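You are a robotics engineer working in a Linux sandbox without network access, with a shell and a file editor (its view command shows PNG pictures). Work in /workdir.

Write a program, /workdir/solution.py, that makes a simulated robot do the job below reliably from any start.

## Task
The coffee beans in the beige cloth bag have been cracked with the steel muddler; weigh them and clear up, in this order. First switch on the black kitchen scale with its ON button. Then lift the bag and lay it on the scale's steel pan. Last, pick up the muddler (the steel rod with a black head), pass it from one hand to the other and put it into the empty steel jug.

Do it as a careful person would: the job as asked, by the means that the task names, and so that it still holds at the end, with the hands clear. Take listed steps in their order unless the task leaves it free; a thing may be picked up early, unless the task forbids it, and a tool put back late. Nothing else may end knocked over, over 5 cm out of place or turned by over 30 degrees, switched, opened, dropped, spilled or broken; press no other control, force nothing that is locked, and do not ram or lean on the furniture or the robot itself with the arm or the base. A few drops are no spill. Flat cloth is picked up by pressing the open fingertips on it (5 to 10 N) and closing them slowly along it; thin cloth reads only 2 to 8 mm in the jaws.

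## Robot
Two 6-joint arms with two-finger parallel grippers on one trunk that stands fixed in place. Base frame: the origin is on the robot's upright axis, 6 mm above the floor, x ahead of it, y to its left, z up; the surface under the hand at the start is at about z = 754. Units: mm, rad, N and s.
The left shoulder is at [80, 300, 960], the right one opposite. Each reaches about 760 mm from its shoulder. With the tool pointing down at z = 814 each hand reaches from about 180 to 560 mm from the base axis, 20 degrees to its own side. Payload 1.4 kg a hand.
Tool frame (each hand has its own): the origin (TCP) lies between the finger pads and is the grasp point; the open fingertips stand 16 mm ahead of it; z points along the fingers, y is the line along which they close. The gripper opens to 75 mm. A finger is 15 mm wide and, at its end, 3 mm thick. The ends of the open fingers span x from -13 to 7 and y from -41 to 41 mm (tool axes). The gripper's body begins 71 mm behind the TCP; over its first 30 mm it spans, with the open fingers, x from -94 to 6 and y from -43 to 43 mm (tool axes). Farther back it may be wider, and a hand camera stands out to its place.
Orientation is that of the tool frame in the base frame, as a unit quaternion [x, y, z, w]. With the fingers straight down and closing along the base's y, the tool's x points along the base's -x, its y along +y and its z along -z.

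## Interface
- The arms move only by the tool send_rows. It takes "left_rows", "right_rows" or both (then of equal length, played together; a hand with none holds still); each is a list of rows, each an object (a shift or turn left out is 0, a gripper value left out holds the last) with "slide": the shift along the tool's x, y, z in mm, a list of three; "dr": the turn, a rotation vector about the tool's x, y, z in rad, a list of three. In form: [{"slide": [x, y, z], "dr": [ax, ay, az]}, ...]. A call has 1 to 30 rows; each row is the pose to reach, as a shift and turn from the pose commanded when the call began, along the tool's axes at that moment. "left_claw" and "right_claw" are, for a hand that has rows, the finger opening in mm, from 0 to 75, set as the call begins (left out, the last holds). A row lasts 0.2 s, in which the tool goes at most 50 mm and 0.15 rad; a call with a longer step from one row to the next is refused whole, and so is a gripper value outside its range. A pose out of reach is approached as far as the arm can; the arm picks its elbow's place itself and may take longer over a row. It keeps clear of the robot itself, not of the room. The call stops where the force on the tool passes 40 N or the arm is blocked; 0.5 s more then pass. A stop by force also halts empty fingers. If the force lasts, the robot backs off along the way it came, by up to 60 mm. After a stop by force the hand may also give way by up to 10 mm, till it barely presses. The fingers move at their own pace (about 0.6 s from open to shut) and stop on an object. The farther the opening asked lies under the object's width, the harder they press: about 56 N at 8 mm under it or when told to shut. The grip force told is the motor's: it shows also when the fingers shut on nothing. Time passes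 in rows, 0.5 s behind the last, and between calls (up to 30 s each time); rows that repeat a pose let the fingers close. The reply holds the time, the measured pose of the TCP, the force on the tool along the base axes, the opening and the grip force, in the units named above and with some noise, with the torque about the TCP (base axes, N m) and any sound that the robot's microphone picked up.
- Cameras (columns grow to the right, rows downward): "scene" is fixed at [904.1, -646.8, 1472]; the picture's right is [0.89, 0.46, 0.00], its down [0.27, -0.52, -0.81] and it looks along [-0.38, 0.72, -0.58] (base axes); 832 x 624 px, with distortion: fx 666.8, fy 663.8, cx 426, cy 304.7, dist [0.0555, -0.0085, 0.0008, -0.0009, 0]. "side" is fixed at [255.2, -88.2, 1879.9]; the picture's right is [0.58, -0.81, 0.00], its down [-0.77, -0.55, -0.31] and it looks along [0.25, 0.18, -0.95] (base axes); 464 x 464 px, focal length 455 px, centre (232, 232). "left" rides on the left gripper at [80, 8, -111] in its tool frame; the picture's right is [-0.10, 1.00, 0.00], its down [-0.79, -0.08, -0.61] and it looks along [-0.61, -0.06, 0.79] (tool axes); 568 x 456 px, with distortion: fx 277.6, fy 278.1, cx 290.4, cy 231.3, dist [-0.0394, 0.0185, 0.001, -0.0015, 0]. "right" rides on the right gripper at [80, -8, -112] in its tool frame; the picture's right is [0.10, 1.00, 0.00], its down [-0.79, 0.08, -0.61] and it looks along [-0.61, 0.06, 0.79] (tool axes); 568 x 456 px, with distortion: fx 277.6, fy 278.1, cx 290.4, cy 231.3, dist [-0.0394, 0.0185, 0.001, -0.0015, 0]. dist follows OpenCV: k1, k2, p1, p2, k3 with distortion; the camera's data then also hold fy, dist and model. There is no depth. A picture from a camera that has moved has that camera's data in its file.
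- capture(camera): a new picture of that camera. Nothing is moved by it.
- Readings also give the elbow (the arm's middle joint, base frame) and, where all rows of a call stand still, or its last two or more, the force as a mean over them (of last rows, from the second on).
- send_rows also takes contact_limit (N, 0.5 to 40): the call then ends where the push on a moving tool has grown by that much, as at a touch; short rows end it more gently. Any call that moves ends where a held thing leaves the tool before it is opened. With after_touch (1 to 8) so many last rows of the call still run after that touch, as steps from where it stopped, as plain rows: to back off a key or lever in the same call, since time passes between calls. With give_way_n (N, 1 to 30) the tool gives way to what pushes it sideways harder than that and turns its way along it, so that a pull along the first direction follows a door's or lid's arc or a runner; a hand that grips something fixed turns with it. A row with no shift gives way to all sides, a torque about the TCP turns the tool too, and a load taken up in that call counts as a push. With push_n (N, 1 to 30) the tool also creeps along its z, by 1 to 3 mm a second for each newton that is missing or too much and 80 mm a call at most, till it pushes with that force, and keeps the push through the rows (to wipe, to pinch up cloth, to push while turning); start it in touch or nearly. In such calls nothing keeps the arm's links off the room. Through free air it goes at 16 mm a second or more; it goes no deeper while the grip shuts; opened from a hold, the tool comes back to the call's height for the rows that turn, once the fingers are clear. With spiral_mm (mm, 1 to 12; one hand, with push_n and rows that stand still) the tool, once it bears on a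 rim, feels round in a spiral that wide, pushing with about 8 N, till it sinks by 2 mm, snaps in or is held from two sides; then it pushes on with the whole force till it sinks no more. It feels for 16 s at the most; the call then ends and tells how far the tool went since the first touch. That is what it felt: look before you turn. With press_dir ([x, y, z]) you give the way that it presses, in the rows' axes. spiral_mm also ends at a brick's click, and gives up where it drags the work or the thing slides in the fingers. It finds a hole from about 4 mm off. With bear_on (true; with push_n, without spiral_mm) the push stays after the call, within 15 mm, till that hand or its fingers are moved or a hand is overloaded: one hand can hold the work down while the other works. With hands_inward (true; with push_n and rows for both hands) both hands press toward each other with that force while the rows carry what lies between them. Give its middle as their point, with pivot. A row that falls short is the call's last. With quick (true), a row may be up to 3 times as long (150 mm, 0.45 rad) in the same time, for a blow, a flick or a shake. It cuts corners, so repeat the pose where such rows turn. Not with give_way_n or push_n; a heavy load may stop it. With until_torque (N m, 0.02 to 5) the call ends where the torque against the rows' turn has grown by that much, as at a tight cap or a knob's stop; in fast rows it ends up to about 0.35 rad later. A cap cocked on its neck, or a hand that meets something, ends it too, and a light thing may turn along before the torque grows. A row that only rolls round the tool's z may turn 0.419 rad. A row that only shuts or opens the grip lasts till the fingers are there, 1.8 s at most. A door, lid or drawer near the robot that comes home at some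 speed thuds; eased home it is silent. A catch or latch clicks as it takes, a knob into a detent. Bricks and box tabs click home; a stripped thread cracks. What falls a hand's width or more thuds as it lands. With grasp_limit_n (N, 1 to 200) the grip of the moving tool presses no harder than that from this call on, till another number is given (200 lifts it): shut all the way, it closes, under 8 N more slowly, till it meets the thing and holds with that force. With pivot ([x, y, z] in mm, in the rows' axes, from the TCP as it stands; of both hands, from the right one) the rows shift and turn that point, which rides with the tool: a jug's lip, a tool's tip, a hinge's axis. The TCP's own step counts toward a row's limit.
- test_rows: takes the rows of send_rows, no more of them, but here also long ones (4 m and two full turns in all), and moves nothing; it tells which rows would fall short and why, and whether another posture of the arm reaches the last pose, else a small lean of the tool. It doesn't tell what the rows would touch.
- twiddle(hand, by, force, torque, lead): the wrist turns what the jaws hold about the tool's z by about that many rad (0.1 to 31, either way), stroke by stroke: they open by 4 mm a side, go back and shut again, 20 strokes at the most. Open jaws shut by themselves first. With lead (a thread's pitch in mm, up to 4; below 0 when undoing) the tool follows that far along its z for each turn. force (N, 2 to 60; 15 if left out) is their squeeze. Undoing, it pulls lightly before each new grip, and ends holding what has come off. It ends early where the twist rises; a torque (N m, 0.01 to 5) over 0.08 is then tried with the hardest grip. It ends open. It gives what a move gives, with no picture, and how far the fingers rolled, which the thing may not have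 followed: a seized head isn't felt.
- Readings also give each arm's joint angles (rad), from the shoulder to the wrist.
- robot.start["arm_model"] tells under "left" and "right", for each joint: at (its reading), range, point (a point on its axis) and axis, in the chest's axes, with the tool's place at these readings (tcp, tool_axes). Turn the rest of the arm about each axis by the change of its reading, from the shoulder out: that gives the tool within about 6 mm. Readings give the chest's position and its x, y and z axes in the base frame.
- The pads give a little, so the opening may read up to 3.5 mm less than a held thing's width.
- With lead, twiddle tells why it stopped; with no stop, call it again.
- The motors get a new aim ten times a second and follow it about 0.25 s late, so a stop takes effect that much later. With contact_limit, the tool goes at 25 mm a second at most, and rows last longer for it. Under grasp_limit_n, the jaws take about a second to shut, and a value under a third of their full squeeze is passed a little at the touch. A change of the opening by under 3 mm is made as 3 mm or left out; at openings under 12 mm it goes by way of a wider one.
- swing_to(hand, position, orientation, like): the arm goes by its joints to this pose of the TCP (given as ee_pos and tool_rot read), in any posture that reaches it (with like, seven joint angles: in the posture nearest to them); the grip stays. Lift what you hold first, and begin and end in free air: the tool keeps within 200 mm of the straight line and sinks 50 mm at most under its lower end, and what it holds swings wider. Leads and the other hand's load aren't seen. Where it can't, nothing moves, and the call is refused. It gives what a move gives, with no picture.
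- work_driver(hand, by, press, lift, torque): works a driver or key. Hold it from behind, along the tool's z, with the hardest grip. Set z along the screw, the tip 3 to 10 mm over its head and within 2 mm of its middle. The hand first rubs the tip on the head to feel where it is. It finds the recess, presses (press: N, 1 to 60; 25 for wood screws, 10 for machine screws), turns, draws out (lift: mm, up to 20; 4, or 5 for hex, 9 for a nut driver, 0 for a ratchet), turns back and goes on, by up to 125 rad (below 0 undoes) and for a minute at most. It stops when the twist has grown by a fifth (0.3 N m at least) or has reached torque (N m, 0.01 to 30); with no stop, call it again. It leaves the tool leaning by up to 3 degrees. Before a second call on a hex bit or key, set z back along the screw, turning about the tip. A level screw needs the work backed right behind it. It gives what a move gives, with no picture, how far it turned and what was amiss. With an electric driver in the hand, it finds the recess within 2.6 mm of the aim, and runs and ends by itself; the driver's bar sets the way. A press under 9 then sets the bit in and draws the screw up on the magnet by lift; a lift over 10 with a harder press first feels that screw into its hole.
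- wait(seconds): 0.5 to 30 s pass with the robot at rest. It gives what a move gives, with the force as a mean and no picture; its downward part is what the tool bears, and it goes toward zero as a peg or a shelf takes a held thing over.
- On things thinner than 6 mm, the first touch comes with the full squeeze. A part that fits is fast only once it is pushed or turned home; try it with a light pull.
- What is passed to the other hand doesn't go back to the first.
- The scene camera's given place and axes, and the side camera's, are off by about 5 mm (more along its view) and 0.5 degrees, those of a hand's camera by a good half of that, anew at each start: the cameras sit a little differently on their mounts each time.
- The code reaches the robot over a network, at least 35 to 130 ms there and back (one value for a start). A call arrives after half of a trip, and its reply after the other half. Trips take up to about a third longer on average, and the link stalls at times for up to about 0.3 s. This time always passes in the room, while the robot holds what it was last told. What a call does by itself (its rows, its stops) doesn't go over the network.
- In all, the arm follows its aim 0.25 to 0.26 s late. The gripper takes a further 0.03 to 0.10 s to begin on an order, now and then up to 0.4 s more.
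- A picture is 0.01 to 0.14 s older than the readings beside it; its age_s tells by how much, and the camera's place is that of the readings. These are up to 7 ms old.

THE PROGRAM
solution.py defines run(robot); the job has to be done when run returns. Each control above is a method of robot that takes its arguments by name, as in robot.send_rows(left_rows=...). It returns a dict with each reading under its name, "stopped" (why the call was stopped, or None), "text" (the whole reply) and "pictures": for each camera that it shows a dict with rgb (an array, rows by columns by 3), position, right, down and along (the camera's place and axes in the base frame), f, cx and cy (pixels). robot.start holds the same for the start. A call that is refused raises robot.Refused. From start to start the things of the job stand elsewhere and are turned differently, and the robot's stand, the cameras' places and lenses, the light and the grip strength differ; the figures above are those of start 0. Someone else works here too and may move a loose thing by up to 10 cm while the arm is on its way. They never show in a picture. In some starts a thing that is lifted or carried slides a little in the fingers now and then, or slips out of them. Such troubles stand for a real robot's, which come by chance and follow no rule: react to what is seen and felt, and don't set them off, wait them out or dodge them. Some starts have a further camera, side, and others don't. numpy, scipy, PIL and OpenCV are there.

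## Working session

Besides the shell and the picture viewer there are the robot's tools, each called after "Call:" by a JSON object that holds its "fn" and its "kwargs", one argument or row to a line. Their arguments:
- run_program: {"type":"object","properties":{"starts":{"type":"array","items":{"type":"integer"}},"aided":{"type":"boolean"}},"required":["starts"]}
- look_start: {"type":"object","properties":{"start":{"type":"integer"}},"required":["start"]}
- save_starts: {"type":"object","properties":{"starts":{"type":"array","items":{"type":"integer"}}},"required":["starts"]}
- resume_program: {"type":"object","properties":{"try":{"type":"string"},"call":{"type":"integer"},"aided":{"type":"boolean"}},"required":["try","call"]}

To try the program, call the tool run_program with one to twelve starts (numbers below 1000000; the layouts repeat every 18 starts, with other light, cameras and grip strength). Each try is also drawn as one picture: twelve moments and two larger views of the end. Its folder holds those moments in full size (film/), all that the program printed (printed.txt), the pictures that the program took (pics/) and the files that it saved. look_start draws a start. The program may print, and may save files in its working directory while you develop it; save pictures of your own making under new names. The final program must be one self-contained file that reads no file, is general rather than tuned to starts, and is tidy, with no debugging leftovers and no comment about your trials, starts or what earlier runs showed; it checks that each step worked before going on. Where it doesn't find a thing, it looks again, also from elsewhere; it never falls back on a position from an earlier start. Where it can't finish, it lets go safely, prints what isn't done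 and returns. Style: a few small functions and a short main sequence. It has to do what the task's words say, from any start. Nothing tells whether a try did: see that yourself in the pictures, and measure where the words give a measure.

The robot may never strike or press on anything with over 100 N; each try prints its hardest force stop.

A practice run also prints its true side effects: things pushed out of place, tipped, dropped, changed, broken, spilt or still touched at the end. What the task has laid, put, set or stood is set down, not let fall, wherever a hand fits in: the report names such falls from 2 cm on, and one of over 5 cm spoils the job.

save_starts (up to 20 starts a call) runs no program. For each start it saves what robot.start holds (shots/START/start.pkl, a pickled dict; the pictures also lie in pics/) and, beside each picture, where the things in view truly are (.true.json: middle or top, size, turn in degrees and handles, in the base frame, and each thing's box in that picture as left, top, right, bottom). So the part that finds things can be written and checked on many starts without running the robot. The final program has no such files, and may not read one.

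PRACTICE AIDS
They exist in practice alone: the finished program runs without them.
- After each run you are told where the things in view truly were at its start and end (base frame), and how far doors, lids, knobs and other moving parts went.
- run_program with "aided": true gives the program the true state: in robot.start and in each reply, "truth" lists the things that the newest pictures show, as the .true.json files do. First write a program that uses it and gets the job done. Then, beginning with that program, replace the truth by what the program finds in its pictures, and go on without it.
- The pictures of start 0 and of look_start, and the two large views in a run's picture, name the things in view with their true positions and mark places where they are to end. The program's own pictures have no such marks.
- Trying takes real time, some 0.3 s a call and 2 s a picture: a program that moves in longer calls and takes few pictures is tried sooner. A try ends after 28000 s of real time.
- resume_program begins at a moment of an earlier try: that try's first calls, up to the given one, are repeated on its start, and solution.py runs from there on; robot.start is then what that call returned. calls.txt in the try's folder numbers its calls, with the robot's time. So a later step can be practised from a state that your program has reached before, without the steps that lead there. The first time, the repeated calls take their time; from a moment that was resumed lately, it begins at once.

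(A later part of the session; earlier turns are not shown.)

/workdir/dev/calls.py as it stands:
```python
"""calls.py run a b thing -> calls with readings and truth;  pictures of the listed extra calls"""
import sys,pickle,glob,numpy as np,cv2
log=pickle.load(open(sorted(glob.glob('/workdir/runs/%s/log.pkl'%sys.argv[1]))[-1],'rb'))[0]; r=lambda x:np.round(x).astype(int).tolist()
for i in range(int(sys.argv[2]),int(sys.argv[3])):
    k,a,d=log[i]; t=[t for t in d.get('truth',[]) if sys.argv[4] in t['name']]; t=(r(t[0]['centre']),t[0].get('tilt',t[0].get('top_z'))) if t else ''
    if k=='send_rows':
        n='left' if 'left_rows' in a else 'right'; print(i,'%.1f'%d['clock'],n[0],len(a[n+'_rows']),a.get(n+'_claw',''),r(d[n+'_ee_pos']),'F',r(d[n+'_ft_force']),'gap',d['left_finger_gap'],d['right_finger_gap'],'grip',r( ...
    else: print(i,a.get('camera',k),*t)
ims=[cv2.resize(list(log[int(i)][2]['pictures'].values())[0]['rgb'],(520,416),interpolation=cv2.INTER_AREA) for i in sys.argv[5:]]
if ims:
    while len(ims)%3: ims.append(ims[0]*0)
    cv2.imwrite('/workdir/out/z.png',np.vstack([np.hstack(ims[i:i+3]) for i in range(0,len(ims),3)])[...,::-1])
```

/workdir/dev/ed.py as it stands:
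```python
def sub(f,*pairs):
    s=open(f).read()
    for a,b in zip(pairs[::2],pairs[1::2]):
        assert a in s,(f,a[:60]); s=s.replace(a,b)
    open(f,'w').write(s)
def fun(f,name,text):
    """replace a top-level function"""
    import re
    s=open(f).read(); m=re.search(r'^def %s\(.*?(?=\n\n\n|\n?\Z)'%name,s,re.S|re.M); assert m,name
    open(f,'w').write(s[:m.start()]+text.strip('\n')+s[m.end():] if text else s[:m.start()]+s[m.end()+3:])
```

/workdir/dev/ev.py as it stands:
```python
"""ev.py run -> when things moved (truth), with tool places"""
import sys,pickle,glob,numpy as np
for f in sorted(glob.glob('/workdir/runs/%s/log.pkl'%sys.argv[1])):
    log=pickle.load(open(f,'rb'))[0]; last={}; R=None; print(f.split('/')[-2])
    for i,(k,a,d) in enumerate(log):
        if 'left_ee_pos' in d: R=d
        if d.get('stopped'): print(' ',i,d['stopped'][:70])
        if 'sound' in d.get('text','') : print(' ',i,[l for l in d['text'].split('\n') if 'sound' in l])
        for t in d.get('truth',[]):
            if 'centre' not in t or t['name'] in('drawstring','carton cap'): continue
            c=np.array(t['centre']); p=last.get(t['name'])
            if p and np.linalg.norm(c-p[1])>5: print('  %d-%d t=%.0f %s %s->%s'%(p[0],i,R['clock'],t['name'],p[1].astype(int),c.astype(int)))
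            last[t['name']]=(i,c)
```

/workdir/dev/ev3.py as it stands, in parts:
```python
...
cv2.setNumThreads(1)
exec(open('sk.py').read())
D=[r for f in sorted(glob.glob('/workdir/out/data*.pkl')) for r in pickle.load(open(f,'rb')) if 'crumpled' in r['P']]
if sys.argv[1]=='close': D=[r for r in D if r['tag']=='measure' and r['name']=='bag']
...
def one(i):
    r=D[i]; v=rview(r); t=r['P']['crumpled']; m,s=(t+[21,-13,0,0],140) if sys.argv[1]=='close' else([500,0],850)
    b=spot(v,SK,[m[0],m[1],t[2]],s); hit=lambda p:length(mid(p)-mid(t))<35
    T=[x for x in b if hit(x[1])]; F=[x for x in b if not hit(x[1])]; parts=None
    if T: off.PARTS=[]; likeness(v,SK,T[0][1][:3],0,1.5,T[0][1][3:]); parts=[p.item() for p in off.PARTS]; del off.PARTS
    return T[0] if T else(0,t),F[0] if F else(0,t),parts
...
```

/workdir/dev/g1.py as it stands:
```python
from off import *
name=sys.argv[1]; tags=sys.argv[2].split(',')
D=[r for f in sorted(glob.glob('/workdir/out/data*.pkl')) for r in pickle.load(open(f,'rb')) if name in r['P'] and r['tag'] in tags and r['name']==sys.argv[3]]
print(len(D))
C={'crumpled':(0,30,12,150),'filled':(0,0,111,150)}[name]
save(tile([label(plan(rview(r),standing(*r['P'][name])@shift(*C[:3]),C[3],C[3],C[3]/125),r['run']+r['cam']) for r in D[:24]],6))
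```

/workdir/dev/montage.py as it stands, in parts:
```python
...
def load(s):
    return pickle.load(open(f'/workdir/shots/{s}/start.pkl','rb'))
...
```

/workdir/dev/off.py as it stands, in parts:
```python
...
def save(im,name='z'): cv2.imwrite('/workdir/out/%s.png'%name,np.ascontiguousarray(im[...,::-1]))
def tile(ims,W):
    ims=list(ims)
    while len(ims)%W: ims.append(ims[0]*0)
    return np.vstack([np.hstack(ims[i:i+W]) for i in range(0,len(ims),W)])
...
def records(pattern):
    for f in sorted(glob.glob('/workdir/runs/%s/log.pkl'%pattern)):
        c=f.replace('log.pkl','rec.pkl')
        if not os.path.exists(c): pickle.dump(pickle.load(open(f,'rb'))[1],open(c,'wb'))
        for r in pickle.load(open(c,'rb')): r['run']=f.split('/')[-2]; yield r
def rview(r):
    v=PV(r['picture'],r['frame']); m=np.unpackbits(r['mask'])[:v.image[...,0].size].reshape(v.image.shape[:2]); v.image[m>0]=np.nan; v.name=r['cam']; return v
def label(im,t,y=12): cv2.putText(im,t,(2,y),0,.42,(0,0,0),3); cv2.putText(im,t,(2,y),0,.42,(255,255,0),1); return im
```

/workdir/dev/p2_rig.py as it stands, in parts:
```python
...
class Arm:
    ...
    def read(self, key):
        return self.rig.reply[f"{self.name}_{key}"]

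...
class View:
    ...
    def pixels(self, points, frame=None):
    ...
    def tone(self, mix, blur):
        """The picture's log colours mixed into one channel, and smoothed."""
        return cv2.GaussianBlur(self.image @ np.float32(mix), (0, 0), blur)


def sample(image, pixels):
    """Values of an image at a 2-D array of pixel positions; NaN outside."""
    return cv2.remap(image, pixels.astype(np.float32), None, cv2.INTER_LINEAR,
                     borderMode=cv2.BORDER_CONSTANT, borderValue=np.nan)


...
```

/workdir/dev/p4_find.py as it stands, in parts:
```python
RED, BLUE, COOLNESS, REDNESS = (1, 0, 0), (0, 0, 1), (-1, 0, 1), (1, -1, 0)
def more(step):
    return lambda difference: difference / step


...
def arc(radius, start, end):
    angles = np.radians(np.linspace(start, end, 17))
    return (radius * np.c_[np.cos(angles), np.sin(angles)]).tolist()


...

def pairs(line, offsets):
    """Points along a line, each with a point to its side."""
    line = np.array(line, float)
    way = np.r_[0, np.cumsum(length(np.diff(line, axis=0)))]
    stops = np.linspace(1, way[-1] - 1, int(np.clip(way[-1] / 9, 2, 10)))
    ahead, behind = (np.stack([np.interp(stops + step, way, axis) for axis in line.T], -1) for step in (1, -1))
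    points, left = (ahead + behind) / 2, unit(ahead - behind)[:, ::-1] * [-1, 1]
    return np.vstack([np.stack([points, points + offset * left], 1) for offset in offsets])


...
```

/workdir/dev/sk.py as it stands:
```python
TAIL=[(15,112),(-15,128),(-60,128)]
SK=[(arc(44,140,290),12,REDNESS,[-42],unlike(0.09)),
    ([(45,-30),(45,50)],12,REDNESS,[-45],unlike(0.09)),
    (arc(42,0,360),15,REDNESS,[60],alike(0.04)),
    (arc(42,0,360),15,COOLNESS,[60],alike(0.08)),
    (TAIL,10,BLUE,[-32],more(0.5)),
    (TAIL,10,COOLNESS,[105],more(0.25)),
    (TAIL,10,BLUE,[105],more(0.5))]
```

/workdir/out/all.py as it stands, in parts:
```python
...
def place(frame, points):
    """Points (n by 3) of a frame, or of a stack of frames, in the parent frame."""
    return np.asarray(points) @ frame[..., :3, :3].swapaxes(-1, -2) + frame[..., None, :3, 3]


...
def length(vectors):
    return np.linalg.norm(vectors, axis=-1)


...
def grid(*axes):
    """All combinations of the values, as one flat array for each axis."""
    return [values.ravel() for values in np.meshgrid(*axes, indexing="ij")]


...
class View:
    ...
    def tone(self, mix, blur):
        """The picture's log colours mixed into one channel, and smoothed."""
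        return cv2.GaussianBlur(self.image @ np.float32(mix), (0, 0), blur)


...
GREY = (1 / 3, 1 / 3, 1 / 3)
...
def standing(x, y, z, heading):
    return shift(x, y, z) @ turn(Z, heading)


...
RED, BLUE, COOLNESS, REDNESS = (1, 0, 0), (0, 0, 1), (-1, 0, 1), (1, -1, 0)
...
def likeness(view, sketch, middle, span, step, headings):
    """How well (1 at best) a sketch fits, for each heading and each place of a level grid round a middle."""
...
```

View /workdir/out/z.png

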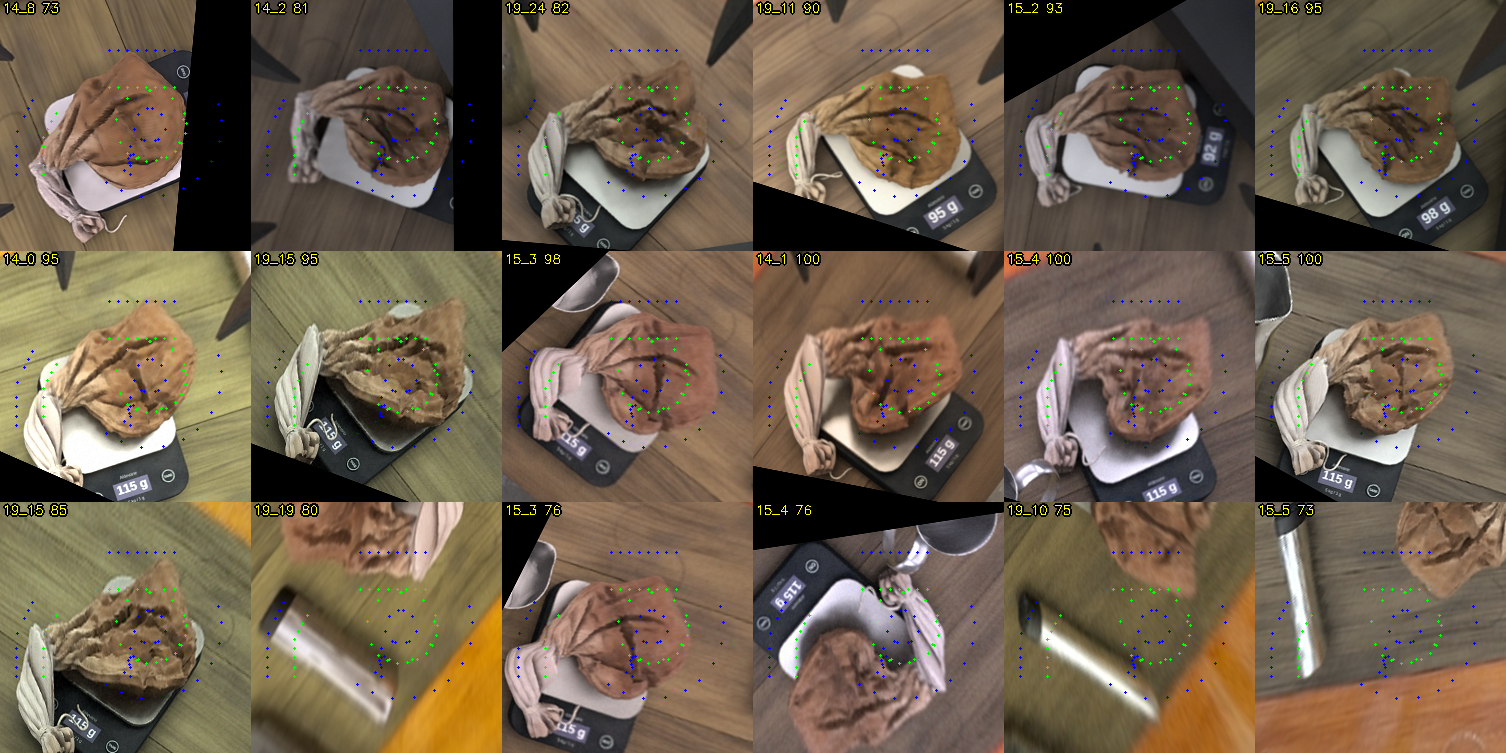

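```bash
cd /workdir/dev; export OMP_NUM_THREADS=1; python3 - <<'E'
from ed import *
sub('p2_rig.py','''        """The picture's log colours mixed into one channel, and smoothed."""
        return cv2.GaussianBlur(self.image @ np.float32(mix), (0, 0), blur)''','''        """The picture's log colours made into one channel, by weights or by a function, and smoothed."""
        return cv2.GaussianBlur(mix(self.image) if callable(mix) else self.image @ np.float32(mix), (0, 0), blur)''')
sub('p4_find.py','''def pairs(line''','''def handled_bag(view, pose):
    """A sketch of the bag that holds when its creases have changed: the colour it has in this picture, and its tail."""
    hues = np.float32([REDNESS, (0, 1, -1)]).T
    patch = place(standing(*pose), np.stack(grid(range(-25, 25), range(-25, 25), [15]), -1))
    colour = np.nanmedian(sample(view.image @ hues, view.pixels([patch])), (0, 1))

    def cloth(image):
        return np.maximum(1 - length(cv2.blur(image @ hues, (5, 5)) - colour) / 0.12, 0)

    tail = [(8, 118), (-22, 130), (-62, 128)]
    return [(arc(48, 140, 215), 12, cloth, [-36], more(0.6)), (arc(52, 215, 290), 12, cloth, [-36], more(0.6)),
            ([(48, -35), (48, 45)], 12, cloth, [-36], more(0.6)), (arc(22, 150, 400), 15, cloth, [-85], more(0.6)),
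            (tail, 10, BLUE, [-32, 105], more(0.5))]


def pairs(line''')
sub('ev3.py',"exec(open('sk.py').read())\nD=[r for f in sorted(glob.glob('/workdir/out/data*.pkl')) for r in pickle.load(open(f,'rb')) if 'crumpled' in r['P']]","A=[r for f in sorted(glob.glob('/workdir/out/data*.pkl')) for r in pickle.load(open(f,'rb'))]; D=[r for r in A if 'crumpled' in r['P']]\nS={r['run']:handled_bag(rview(r),r['P']['bag']) for r in A if r['tag']=='measure' and r['name']=='bag' and 'bag' in r['P']}; SK=S['15_2']",
"r=D[i]; v=rview(r);","r=D[i]; SK=S[r['run']]; v=rview(r);")
E
python3 ev3.py close; cp ../out/z.png ../out/z1.png; for n in muddler jug bag scale; do echo $n; python3 ev2.py $n hover; cp ../out/z.png ../out/z_$n.png; done; python3 -c "
import cv2,numpy as np
cv2.imwrite('/workdir/out/z.png',np.vstack([cv2.resize(cv2.imread('/workdir/out/z_%s.png'%n),(1520,380)) for n in 'muddler jug bag scale'.split()]))"
```

```text
true 80 95 57 60 85 97 100 100 93 97 98 85 100 98 87 100 100 62
fals 55 61 39 0 59 68 60 71 53 49 62 38 55 66 49 44 60 41
parts 96 86 92 84 93 min 50 14 34 49 57
truth centre in fit [-8.47 34.3 ] [6.93 4.89]
muddler
hover left 14 | true low 0 0 0 0 0 51 56 57 med 57 | false high 55 54 52 50 50 48
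hover scene 14 | true low 0 0 0 72 72 94 95 100 med 97 | false high 66 62 58 0 0 0
hover side 14 | true low 0 0 0 0 0 63 66 72 med 69 | false high 63 63 62 56 54 0
jug
hover left 14 | true low 0 0 0 0 0 0 0 0 med 0 | false high 49 39 39 38 38 37
hover scene 14 | true low 0 64 65 66 67 68 69 71 med 70 | false high 49 45 45 44 41 37
hover side 14 | true low 0 0 34 36 44 47 48 49 med 49 | false high 49 48 48 47 45 45
bag
hover left 16 | true low 0 0 0 0 0 0 0 0 med 0 | false high 41 40 39 37 37 35
hover scene 16 | true low 52 67 72 74 76 76 77 77 med 77 | false high 47 36 36 34 34 30
hover side 16 | true low 0 0 0 28 36 47 48 49 med 54 | false high 42 40 39 39 38 37
scale
hover left 32 | true low 0 0 0 0 0 0 0 0 med 40 | false high 53 44 42 42 42 41
hover scene 32 | true low 0 0 0 0 0 0 53 53 med 96 | false high 67 66 61 59 57 51
hover side 32 | true low 0 0 0 0 0 0 0 0 med 52 | false high 73 60 56 54 51 50
```

View /workdir/out/z.png

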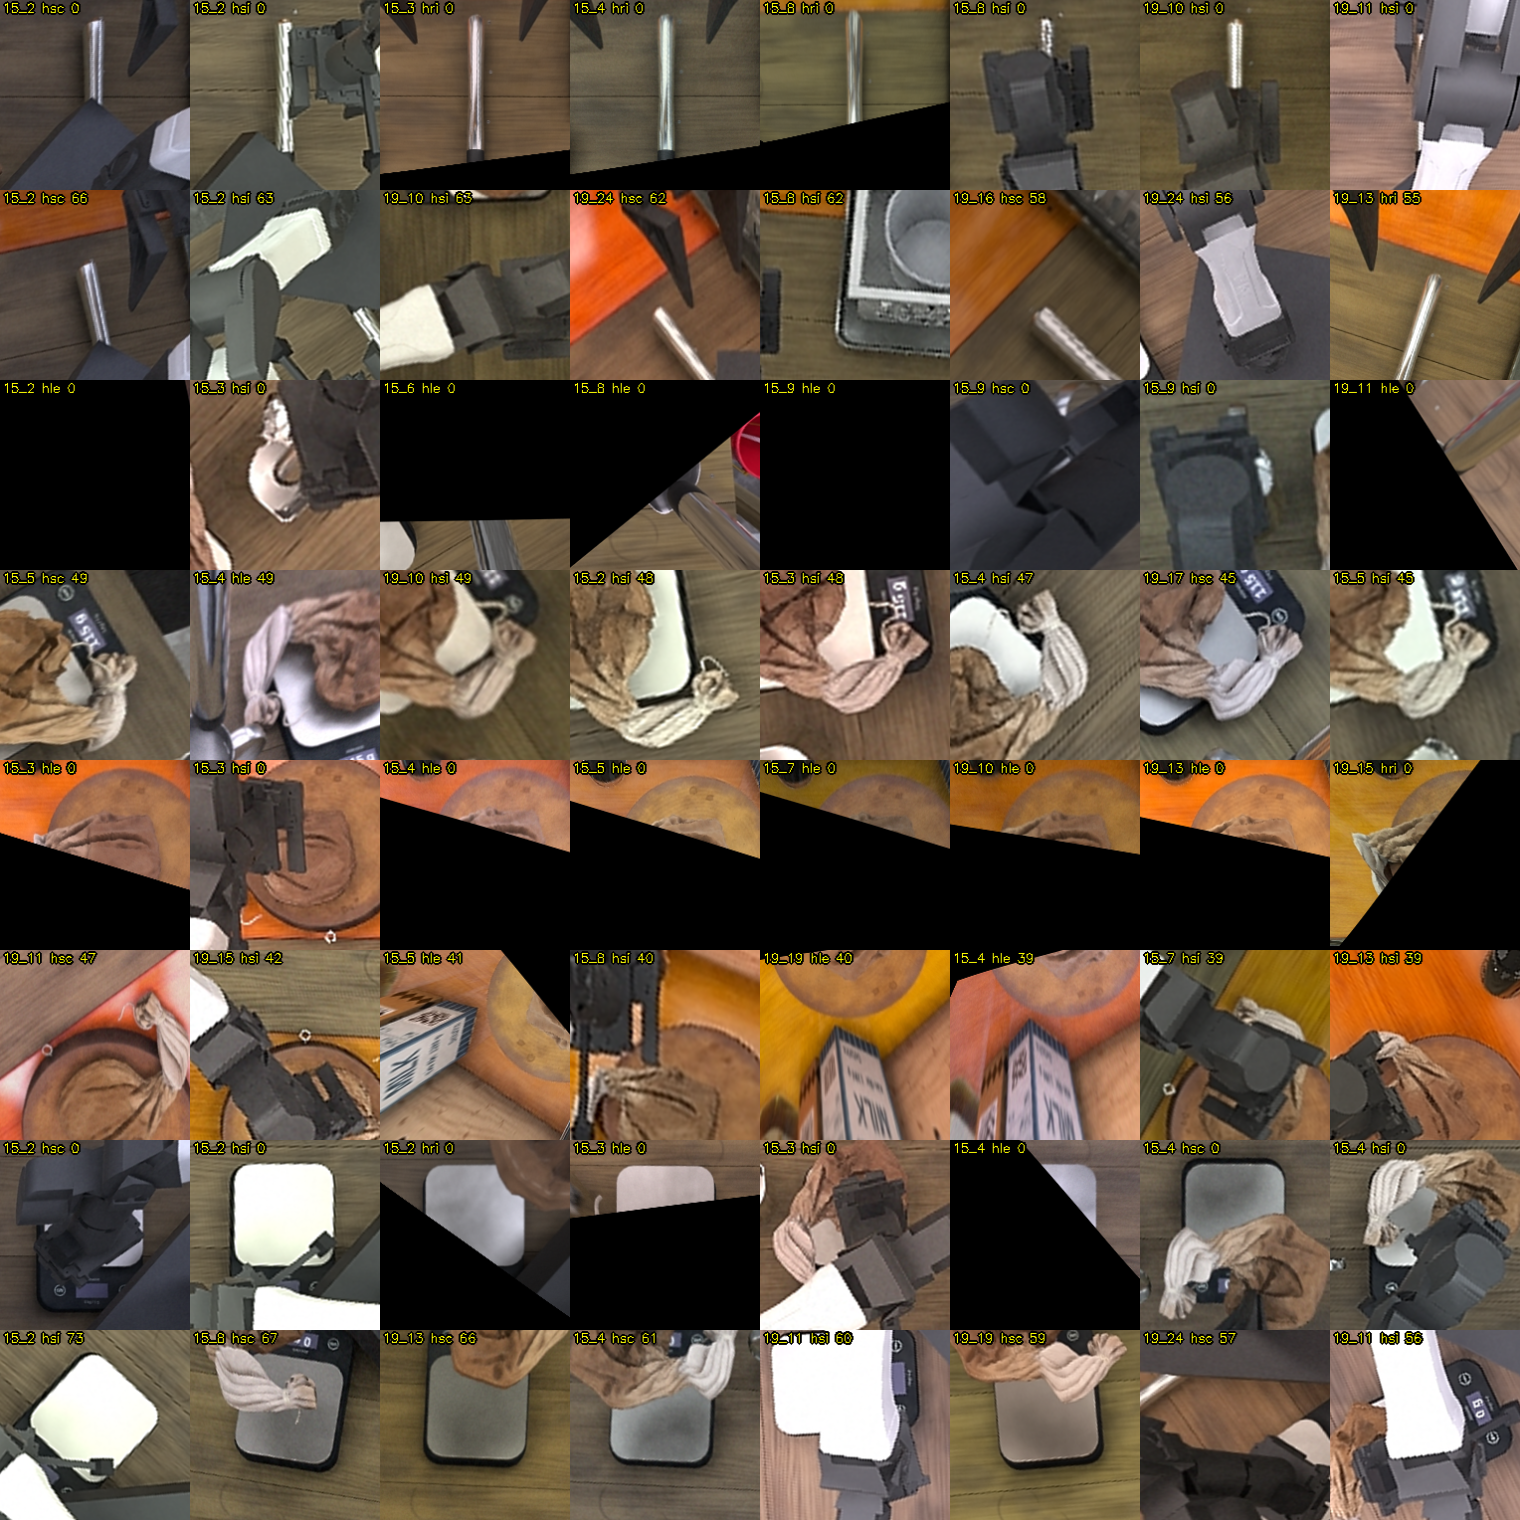

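```bash
cd /workdir/dev; export OMP_NUM_THREADS=1; ls ../runs | tr '\n' ' '; cat > g3.py <<'E'
from off import *
R=[r for r in records(sys.argv[1]) if r['tag'] in('low','high')]
save(tile([label(cv2.resize(r['picture']['rgb'][:300],(189,100),interpolation=cv2.INTER_AREA),r['run'][9:]+r['tag']) for r in R],8))
E
python3 g3.py '019*'; cat x8.py x8a.py x7.py | head -90
```

```text
003_start0 004_start4 005_start3 005_start8 006_start15 006_start4 006_start8 007_start13 007_start16 007_start20 007_start26 008_start0 008_start8 009_start7 009_start8 010_start15 010_start2 010_start7 011_start15 011_start3 012_start15 012_start3 013_start0 013_start16 014_start0 014_start1 014_start2 014_start8 015_start2 015_start3 015_start4 015_start5 015_start6 015_start7 015_start8 015_start9 016_start6 016_start7 016_start8 017_start6 018_start6 019_start10 019_start11 019_start13 019_start15 019_start16 019_start17 019_start19 019_start24 

def run(robot):
    robot.start = dict(robot.start, pictures={n: robot.capture(camera=n)['pictures'][n] for n in SIDES})
    rig = Rig(robot); rig.errors = np.array([0.00754, -0.00092, 0.00811, -0.01853, 0.03593, 0.01288, -0.00218, -0.01653, 0.00061, 0.39794, -0.32935, 2.20762, 0.67043, -2.43293, -2.01475, -0.00307, 0.00061, 0.00013, -0.00162, 0.00281, 0.00518, 0.02379, -0.03457, 0.08166, -0.00418, -0.01929, -0.00014, -0.2053, -0.00888, 1.73886, 2.73568, -1.3472, -0.55149, 0.00153, 0.00036, -0.00038, 0.98195, 1.4962, -7.38743, 0.00195, 9e-05, 0.00514, 0.28805, 0.78519, 2.67825, -0.00144, -0.00097, -0.00676, 309.32888, -265.56576, 788.32532, 5.38606, 0.0, 0.0, 0.0, 0.0, 0.0, 0.0]); arm = rig.arms['right']; arm.command = np.array([0.5886487666270713, 0.059247900217333616, 2.2749101820844784, 0.7396047004439006, 0.7456059355903337, 1.455483546286798]);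 T = arm.tool(); q = arm.joints()
    def tell(t): note(t, robot.truth['cloth bag']['centre'], arm.read('finger_gap'), arm.read('ft_force'))
    def up(t):
        arm.follow(q, arm.solve(shift(z=60) @ T), pace=.3); tell(t); return robot.truth['cloth bag']['centre'][2] < 815
    def down(f): arm.follow(q, arm.leaning(q, [0, 0, -f]), pace=.25)


def run(robot):
    robot.start = dict(robot.start, pictures={n: robot.capture(camera=n)['pictures'][n] for n in SIDES})
    rig = Rig(robot); rig.errors = np.array([0.00754, -0.00092, 0.00811, -0.01853, 0.03593, 0.01288, -0.00218, -0.01653, 0.00061, 0.39794, -0.32935, 2.20762, 0.67043, -2.43293, -2.01475, -0.00307, 0.00061, 0.00013, -0.00162, 0.00281, 0.00518, 0.02379, -0.03457, 0.08166, -0.00418, -0.01929, -0.00014, -0.2053, -0.00888, 1.73886, 2.73568, -1.3472, -0.55149, 0.00153, 0.00036, -0.00038, 0.98195, 1.4962, -7.38743, 0.00195, 9e-05, 0.00514, 0.28805, 0.78519, 2.67825, -0.00144, -0.00097, -0.00676, 309.32888, -265.56576, 788.32532, 5.38606, 0.0, 0.0, 0.0, 0.0, 0.0, 0.0]); arm = rig.arms['right']; arm.command = np.array([0.5886487666270713, 0.059247900217333616, 2.2749101820844784, 0.7396047004439006, 0.7456059355903337, 1.455483546286798]); T = arm.tool(); q = arm.joints()
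    def tell(t): note(t, robot.truth['cloth bag']['centre'], arm.read('finger_gap'), arm.read('ft_force'))
    def up(t):
        arm.follow(q, arm.solve(shift(z=60) @ T), pace=.3); tell(t); return robot.truth['cloth bag']['centre'][2] < 815
    def down(f): arm.follow(q, arm.leaning(q, [0, 0, -f]), pace=.25)
    arm.follow(arm.leaning(arm.command, [0, 0, -7]), pace=.2); tell('pressed'); note(place(arm.tool(), [FINGERTIP]) - [0, 0, rig.table + 24]); arm.grip(40); tell('40'); arm.grip(75); tell('open')
    if up('plain'): return
    for k in range(3):
        down(8); arm.grip(45); tell('45'); arm.grip(75); tell('75')
        if up('knead'): return


def run(robot):
    rig = Rig(robot); T = robot.truth; locate(rig, 'scale'); c0 = np.array(T['cloth bag']['centre'])
    arm = min(rig.arms.values(), key=lambda arm: reach(arm, c0)); calibrate(arm); a = rig.found['scale'][3]
    home = np.r_[c0[:2] + 32 * np.array([np.sin(a), -np.cos(a)]), rig.table + 31, a]
    off = lambda: np.array(T['cloth bag']['centre']) - c0
    gap = lambda: (arm.read('finger_gap'), round(arm.read('grip_force')))
    for n, (limit, press, lay) in enumerate(TRIALS):
        if length(off()) > 70: break
        rig.found['bag'] = home + np.r_[off()[:2], 0, 0]; arm.grip(75); out = [limit, press, lay]
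        try:
            stages = cheapest(*pinch_plans(arm, standing(*rig.found['bag']))); travel(arm, stages[0]); descend(arm, stages, press)
            loc = lambda: np.round(place(np.linalg.inv(standing(*rig.found['bag'])) @ arm.tool(), [FINGERTIP])[0])
            out += ['tip', loc()]; arm.grip(0, limit); out += [loc()[2], gap()]; rise(arm, stages); out += ['up', off()[2], gap()]; record('lifted', 'bag', rig.look(arm.name), 0, [n])
            arm.follow(stages[0] + [.15, -.2, .3, -.1, 0, 0], stages[0], pace=.6); out += [gap()]
            stages = cheapest(*pinch_plans(arm, standing(*home))); descend(arm, stages, lay); b = off(); arm.release(35, 70); out += ['shift', off() - b]
            rise(arm, stages); out += ['left', off()[2]]; record('left', 'bag', rig.look(arm.name), 0, [n])
            for k in range(6):
                if off()[2] < 30: break
                out += ['SNAG']; descend(arm, stages, 8); arm.grip(45); arm.grip(75); rise(arm, stages)
        except Trouble as t:
            out += ['TROUBLE', str(t)[20:90]]; arm.grip(75); arm.follow(stages[0], pace=.4)
        note('cycle', *out)
TRIALS = [(l, 7, y) for y in (0, 6, 0, 6) for l in (12, 25, 200)]
```

View /workdir/out/z.png

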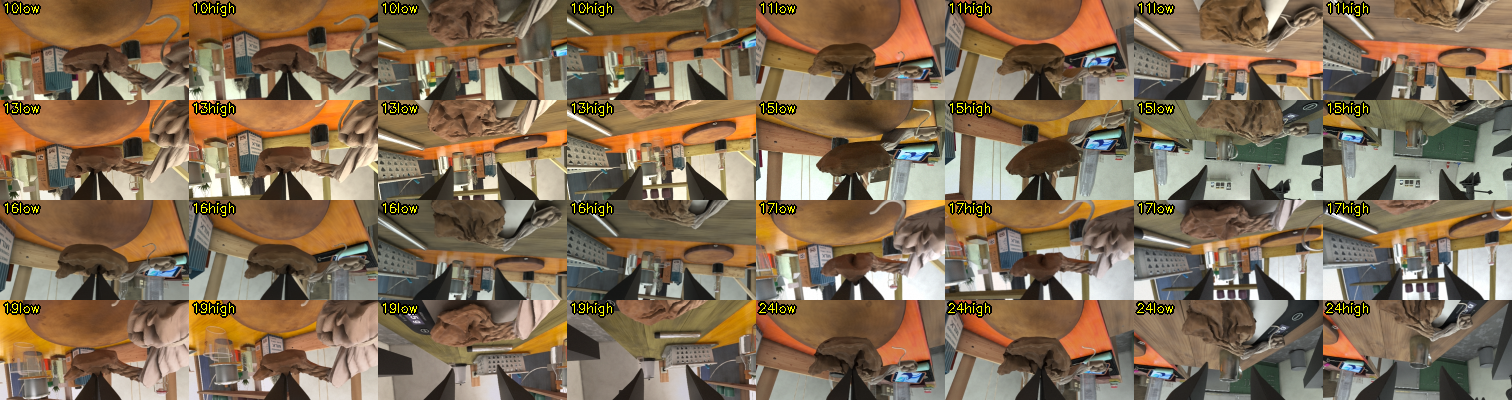

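```bash
cd /workdir/dev; export OMP_NUM_THREADS=1; cat > g4.py <<'E'
from off import *
R=list(records('019*'))
for run in sorted({r['run'] for r in R}):
    m=[r for r in R if r['run']==run and r['tag']=='measure' and r['name']=='bag' and r['score']>.7][-1]
    cloth=handled_bag(rview(m),m['pose'])[0][2]; o=run
    for r in R:
        if r['run']==run and r['tag'] in('low','high'):
            v=rview(r); T=r['tools'][r['cam']]; y,d=np.meshgrid(np.arange(-35,36,2.),np.arange(5,22,2.))
            pts=place(T,np.stack([0*y+5,y,0*y+16],-1))-d[...,None]*[0,0,1]
            o+=' %.2f'%np.nanmean(sample(v.tone(cloth,1),v.pixels(pts)))
    print(o)
E
python3 g4.py; python3 calls.py 017_start6 0 5 bag; cat ../runs/017_start6/notes.txt ../runs/018_start6/notes.txt; python3 ev.py 015_start6
```

```text
019_start10 nan 0.69 0.15 0.07
019_start11 0.00 0.47 0.02 0.00
019_start13 nan 0.31 0.00 0.07
019_start15 nan 0.08 0.00 0.00
019_start16 nan 0.54 0.00 0.10
019_start17 nan 0.12 0.00 0.02
019_start19 nan 0.30 0.00 0.02
019_start24 0.00 0.68 0.00 0.27
0 start [329, -273, 801] 833.0
1 left [330, -273, 801] 833.0
2 right [330, -273, 801] 834.0
3 230.9 r 1 35.0 [295, -244, 831] F [-2, 0, 5] gap 75.0 34.4 grip 0 [344, -268, 799] 823.0
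4 231.9 r 1 70.0 [294, -247, 832] F [-2, -2, 6] gap 75.0 70.1 grip 0 [357, -262, 799] 822.0
4 open [357.0, -262.0, 799.0] 70.1 [-2.0, -1.9, 6.2]
5 plain [356.0, -250.0, 848.0] 70.5 [0.0, 0.2, -4.8]
7 45 [360.0, -249.0, 800.0] 45.6 [1.5, 1.9, 5.9]
8 75 [367.0, -238.0, 799.0] 74.7 [-0.2, -0.6, 4.8]
9 knead [367.0, -240.0, 798.0] 74.7 [-0.9, 1.2, -3.1]
3 pressed [330.0, -273.0, 800.0] 0.0 [-0.8, -2.2, 11.6]
3 [[300.27, -250.43, 20.82]]
4 40 [336.0, -270.0, 799.0] 39.0 [-2.1, 0.4, 11.6]
5 open [344.0, -268.0, 798.0] 74.5 [-4.7, -2.5, 13.1]
6 plain [356.0, -251.0, 845.0] 75.0 [0.6, 0.6, -3.8]
015_start6
  58-59 t=117 plastic tumbler [ 544 -857 1133]->[ 622 -795 1133]
  68-69 t=145 measuring jug [ 453 -698  824]->[ 443 -698  824]
  68-69 t=145 filter lid [ 459 -717  987]->[ 634 -618  784]
  68-71 t=149 coffee drip filter [ 459 -717  931]->[ 551 -517  818]
  68-71 t=149 filter plate [ 459 -717  887]->[ 490 -618  770]
  68-71 t=149 clear plastic cup [ 484 -598  815]->[ 384 -557  803]
  116-117 t=213 cloth bag [ 735 -389  799]->[ 693 -387  919]
  120-121 t=219 cloth bag [ 693 -387  920]->[ 318 -273  918]
  124-125 t=221 cloth bag [ 318 -272  918]->[ 318 -270  862]
  130-131 t=227 cloth bag [ 322 -272  864]->[ 327 -270  821]
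  131-132 t=228 cloth bag [ 327 -270  821]->[ 325 -271  816]
  132-133 t=230 cloth bag [ 325 -271  816]->[ 329 -273  801]
  133-134 t=231 cloth bag [ 329 -273  801]->[ 344 -267  799]
  134-135 t=232 cloth bag [ 344 -267  799]->[ 359 -260  799]
  135-136 t=235 cloth bag [ 359 -260  799]->[ 353 -249  920]
  136-137 t=238 cloth bag [ 353 -249  920]->[ 365 -252  966]
  138-139 t=242 cloth bag [ 365 -252  966]->[ 221 -516  905]
  138-139 t=242 clear plastic cup [ 384 -557  803]->[ 358 -603  803]
  140-141 t=246 cloth bag [ 222 -517  905]->[ 255 -448  781]
  140-141 t=246 steel muddler [ 180 -487  778]->[ 168 -496  778]
  140-141 t=246 clear plastic cup [ 357 -606  803]->[ 365 -602  803]
  160-161 t=275 cloth bag [ 254 -448  781]->[ 248 -452  782]
  160-161 t=275 steel muddler [ 168 -496  778]->[ 174 -491  778]
  161-162 t=279 steel muddler [ 174 -491  778]->[ 170 -500  893]
  162-163 t=286 steel muddler [ 170 -500  893]->[ 204 -454 1297]
  163-164 t=293 steel muddler [ 204 -454 1297]->[ 364 -178  998]
  164-165 t=295 steel muddler [ 364 -178  998]->[ 303 -133  921]
  174-175 t=306 steel muddler [ 303 -129  923]->[ 306 -139  913]
  175-176 t=307 steel muddler [ 306 -139  913]->[ 304 -149  901]
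  176-177 t=307 steel muddler [ 304 -149  901]->[ 303 -153  897]
  182-183 t=313 steel muddler [ 298 -152  893]->[ 308 -149  891]
  185-186 t=326 steel muddler [ 309 -149  891]->[ 391  -71 1005]
  190-191 t=327 steel muddler [ 391  -71 1005]->[392 -69 979]
  191-192 t=328 steel muddler [392 -69 979]->[395 -72 991]
  193-194 t=330 steel muddler [397 -74 995]->[409 -88 978]
  194-195 t=331 steel muddler [409 -88 978]->[399 -79 955]
  194-195 t=331 steel milk jug [426 -89 820]->[422 -75 820]
  200-201 t=338 steel muddler [400 -78 954]->[410 -88 890]
  201-202 t=339 steel muddler [410 -88 890]->[407 -85 875]
  206-207 t=343 steel muddler [411 -83 877]->[411 -84 882]
  207-208 t=345 steel muddler [411 -84 882]->[408 -81 875]
  210-211 t=347 steel muddler [408 -81 875]->[ 429 -115  872]/workdir/dev/g4.py:10: RuntimeWarning: Mean of empty slice
  o+=' %.2f'%np.nanmean(sample(v.tone(cloth,1),v.pixels(pts)))
```

```bash
cd /workdir/dev; export OMP_NUM_THREADS=1; cat > g4.py <<'E'
from off import *
R=list(records('019*'))+list(records('015*')); H=np.float32([REDNESS,(0,1,-1),GREY]).T; ims=[]
for run in sorted({r['run'] for r in R}):
    m=[r for r in R if r['run']==run and r['tag']=='measure' and r['name']=='bag' and r['score']>.7][-1]; v=rview(m); mount=np.linalg.inv(m['tools'][m['cam']])@m['frame']
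    patch = place(standing(*m['pose']), np.stack(grid(range(-25, 25), range(-25, 25), [15]), -1)); o='%s %s'%(run,np.nanmedian(sample(v.image@H,v.pixels([patch])),(0,1)))
    for r in [r for r in R if r['run']==run and r['tag']=='high'][:1]+[r for r in R if r['run']==run and r['tag']=='hover' and r['name']=='scale' and r['cam']==m['cam']][-1:]:
        v=rview(r); y,d=np.meshgrid(np.arange(-20,21,2.),np.arange(3,12,1.)); px=v.pixels(np.stack([5+d,y,16+d],-1),mount)
        o+=' %s'%np.nanmedian(sample(v.image@H,px),(0,1))
    im=r['picture']['rgb'].copy(); cv2.polylines(im,[px[[0,0,-1,-1],[0,-1,-1,0]].astype(np.int32)],1,(0,255,0)); ims.append(cv2.resize(im[:300],(378,200),interpolation=cv2.INTER_AREA))
    print(o)
log=pickle.load(open('/workdir/runs/015_start6/log.pkl','rb'))[0]
for k,a,d in log[135:139]:
    if k=='capture': ims.append(cv2.resize(list(d['pictures'].values())[0]['rgb'][:300],(378,200),interpolation=cv2.INTER_AREA))
save(tile(ims,4))
E
python3 g4.py
```

```text
015_start2 [0.23 0.15 4.72] [0.21 0.13 4.2 ]
015_start3 [0.31 0.15 4.8 ] [0.31 0.14 4.29]
015_start4 [0.27 0.11 4.91] [0.28 0.15 4.1 ]
015_start5 [0.22 0.23 4.93] [0.24 0.24 4.5 ]
015_start6 [0.37 0.2  4.65] [0.36 0.21 4.29]
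015_start7 [0.2  0.21 4.75] [-0.04 -0.    5.38]
015_start8 [0.3  0.25 4.82] [0.29 0.23 4.25]
015_start9 [0.3  0.25 4.68] [0.29 0.27 4.24]
019_start10 [0.28 0.26 4.88] [0.29 0.27 4.29] [0.29 0.28 4.18]
019_start11 [0.25 0.38 4.86] [0.28 0.42 4.19] [0.27 0.41 4.38]
019_start13 [0.29 0.3  4.94] [0.33 0.33 4.38] [0.32 0.31 4.23]
019_start15 [0.18 0.29 4.86] [0.31 0.4  3.93] [0.26 0.37 4.09]
019_start16 [0.2  0.27 4.73] [0.21 0.29 4.33] [0.21 0.3  4.22]
019_start17 [0.25 0.2  5.01] [0.41 0.31 3.98] [0.29 0.25 3.84]
019_start19 [0.32 0.28 4.82] [0.38 0.32 4.29] [0.35 0.31 4.25]
019_start24 [0.2  0.23 4.85] [0.21 0.2  4.14] [0.2  0.21 4.15]
```

View /workdir/out/z.png

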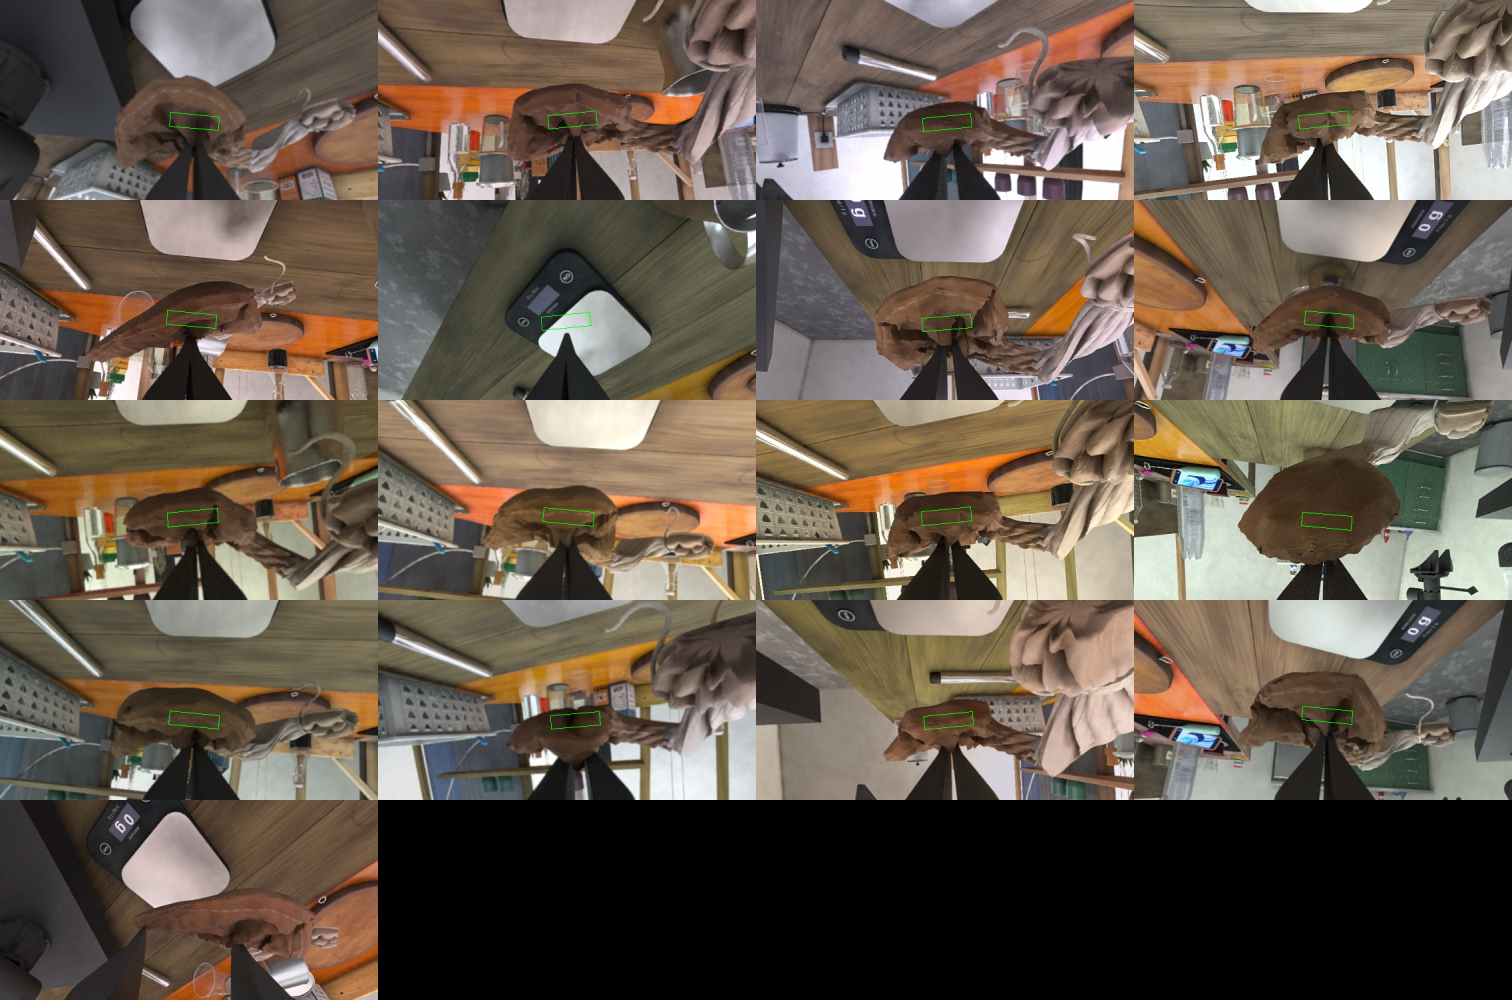

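```bash
cd /workdir/dev; export OMP_NUM_THREADS=1; python3 g1.py filled measure jug
```

```text
15
```

View /workdir/out/z.png

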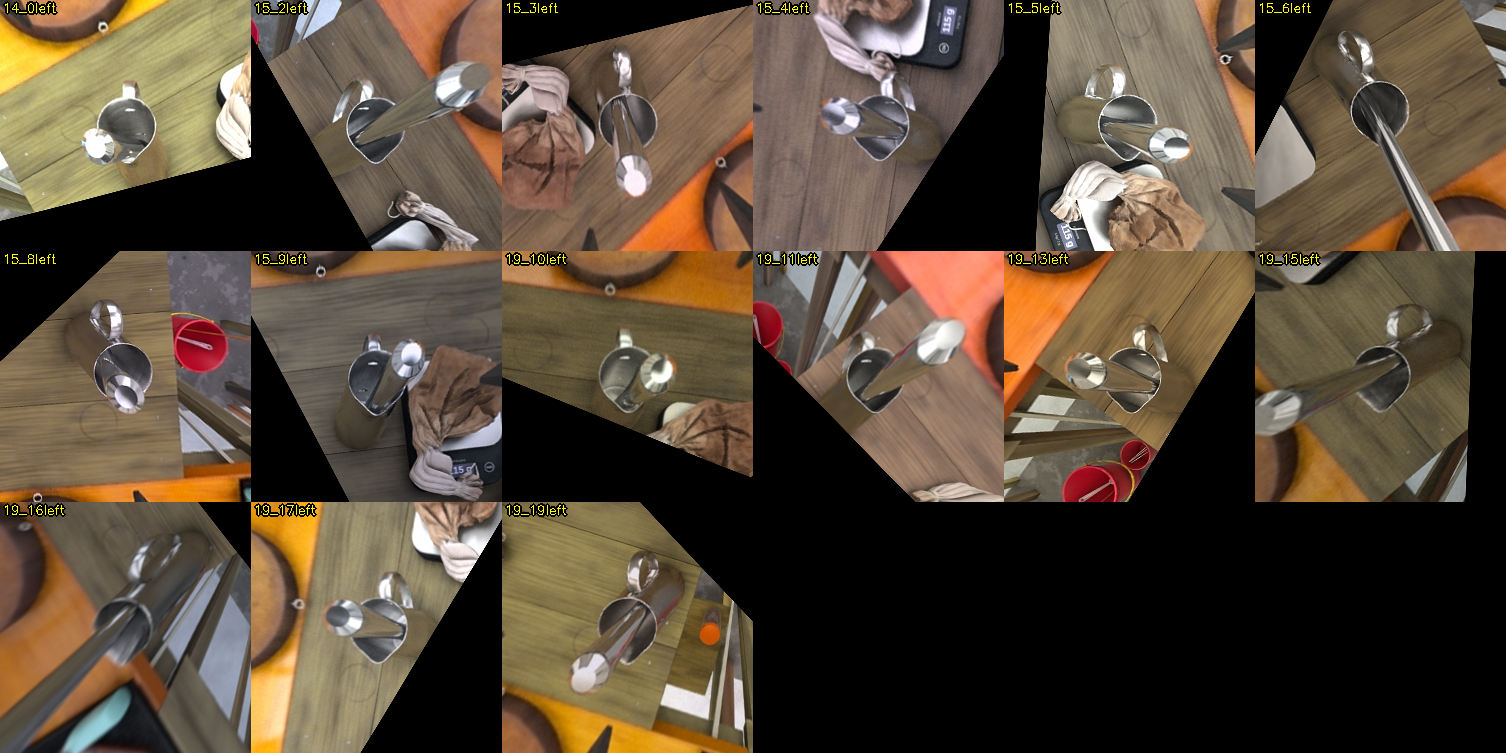

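```bash
cd /workdir/dev; export OMP_NUM_THREADS=1; cat > g5.py <<'E'
from off import *
D=[r for f in sorted(glob.glob('/workdir/out/data*.pkl')) for r in pickle.load(open(f,'rb')) if r['tag']=='measure' and r['name']=='jug']
for SK in ([(arc(9,0,360),198,BLUE,[-10],more(0.4))],[(arc(9,a,a+120),198,BLUE,[-9],more(0.3)) for a in(0,120,240)],[(arc(10,0,360),198,BLUE,[-8],more(0.3)),(arc(5,0,360),198,BLUE,[-14],more(0.5))]):
  for n in('filled','jug'):
    o=[]
    for r in D:
        if n in r['P']:
            s,p=likeness(rview(r),SK,r['P'][n][:3],80,1.5,[0]); o.append((int(100*s.max()),int(length(p.reshape(-1,3)[s.argmax()]-r['P'][n][:3]))))
    print(n,sorted(o) if n=='filled' else sorted(o)[::-1][:10])
E
python3 g5.py
```

```text
filled [(71, 60), (75, 104), (81, 39), (83, 45), (86, 36), (90, 106), (93, 33), (95, 30), (99, 42), (100, 12), (100, 37), (100, 40), (100, 54), (100, 73), (100, 81)]
jug [(100, 84), (100, 83), (100, 82), (100, 79), (100, 51), (100, 33), (100, 13), (100, 9), (99, 68), (98, 67)]
filled [(95, 95), (99, 40), (100, 20), (100, 33), (100, 34), (100, 38), (100, 42), (100, 44), (100, 46), (100, 47), (100, 65), (100, 72), (100, 74), (100, 74), (100, 95)]
jug [(100, 87), (100, 83), (100, 83), (100, 81), (100, 81), (100, 80), (100, 79), (100, 79), (100, 78), (100, 78)]
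filled [(74, 52), (74, 82), (79, 63), (80, 35), (81, 37), (90, 51), (92, 37), (98, 33), (98, 46), (100, 13), (100, 37), (100, 43), (100, 52), (100, 72), (100, 81)]
jug [(100, 85), (100, 83), (100, 80), (100, 79), (100, 69), (100, 68), (100, 65), (100, 63), (100, 53), (100, 13)]
```

```bash
cd /workdir/dev; export OMP_NUM_THREADS=1; cat > g5.py <<'E'
from off import *
D=[r for f in sorted(glob.glob('/workdir/out/data*.pkl')) for r in pickle.load(open(f,'rb')) if r['tag']=='measure' and r['name']=='jug']
for r in D:
    if 'filled' in r['P']: print(np.round(np.r_[length((r['rod']-r['P']['filled'][:3])[:2]),r['rod'][2]-r['P']['filled'][2]]),end='')
print()
def ring(r,x,a=0,b=360): return (np.array(arc(r,a,b))+[x,0]).tolist()
for x in(40,46):
 for SK in ([(ring(7,x),202,RED,[-12],more(0.35)),(ring(7,x),202,BLUE,[-12],more(0.6))],[(ring(7,x),202,RED,[-12],more(0.35)),(ring(7,x),202,BLUE,[-12],more(0.6)),(arc(35,70,290),111,BLUE,[-5,4],more(0.22))]):
  for n in('filled','jug'):
    o=[]
    for r in D:
        if n in r['P']:
            s,p=likeness(rview(r),SK,r['P'][n][:3],15,1.5,np.linspace(0,6.28,72)); o.append(int(100*s.max()))
    print(n,sorted(o) if n=='filled' else sorted(o)[::-1][:14])
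E
python3 g5.py
```

```text
[ 23. 103.][ 21. 110.][ 21. 109.][ 21. 110.][ 20. 108.][  9. 107.][ 20. 104.][ 26. 108.][ 26. 109.][ 21. 109.][ 21. 109.][ 22. 109.][ 20. 108.][ 21. 110.][ 21. 109.]
filled [59, 62, 71, 75, 84, 88, 89, 89, 89, 97, 100, 100, 100, 100, 100]
jug [100, 100, 98, 96, 96, 75, 75, 74, 68, 67, 67, 67, 65, 64]
filled [47, 50, 50, 54, 54, 56, 59, 61, 62, 63, 63, 64, 69, 71, 85]
jug [89, 71, 71, 64, 63, 62, 62, 60, 58, 58, 54, 53, 53, 53]
filled [60, 63, 75, 81, 85, 87, 87, 88, 93, 100, 100, 100, 100, 100, 100]
jug [100, 100, 100, 99, 97, 96, 84, 77, 77, 76, 74, 72, 68, 68]
filled [43, 52, 54, 54, 56, 56, 57, 58, 59, 62, 63, 69, 69, 73, 79]
jug [96, 83, 81, 76, 64, 63, 59, 56, 56, 55, 55, 52, 51, 51]
```

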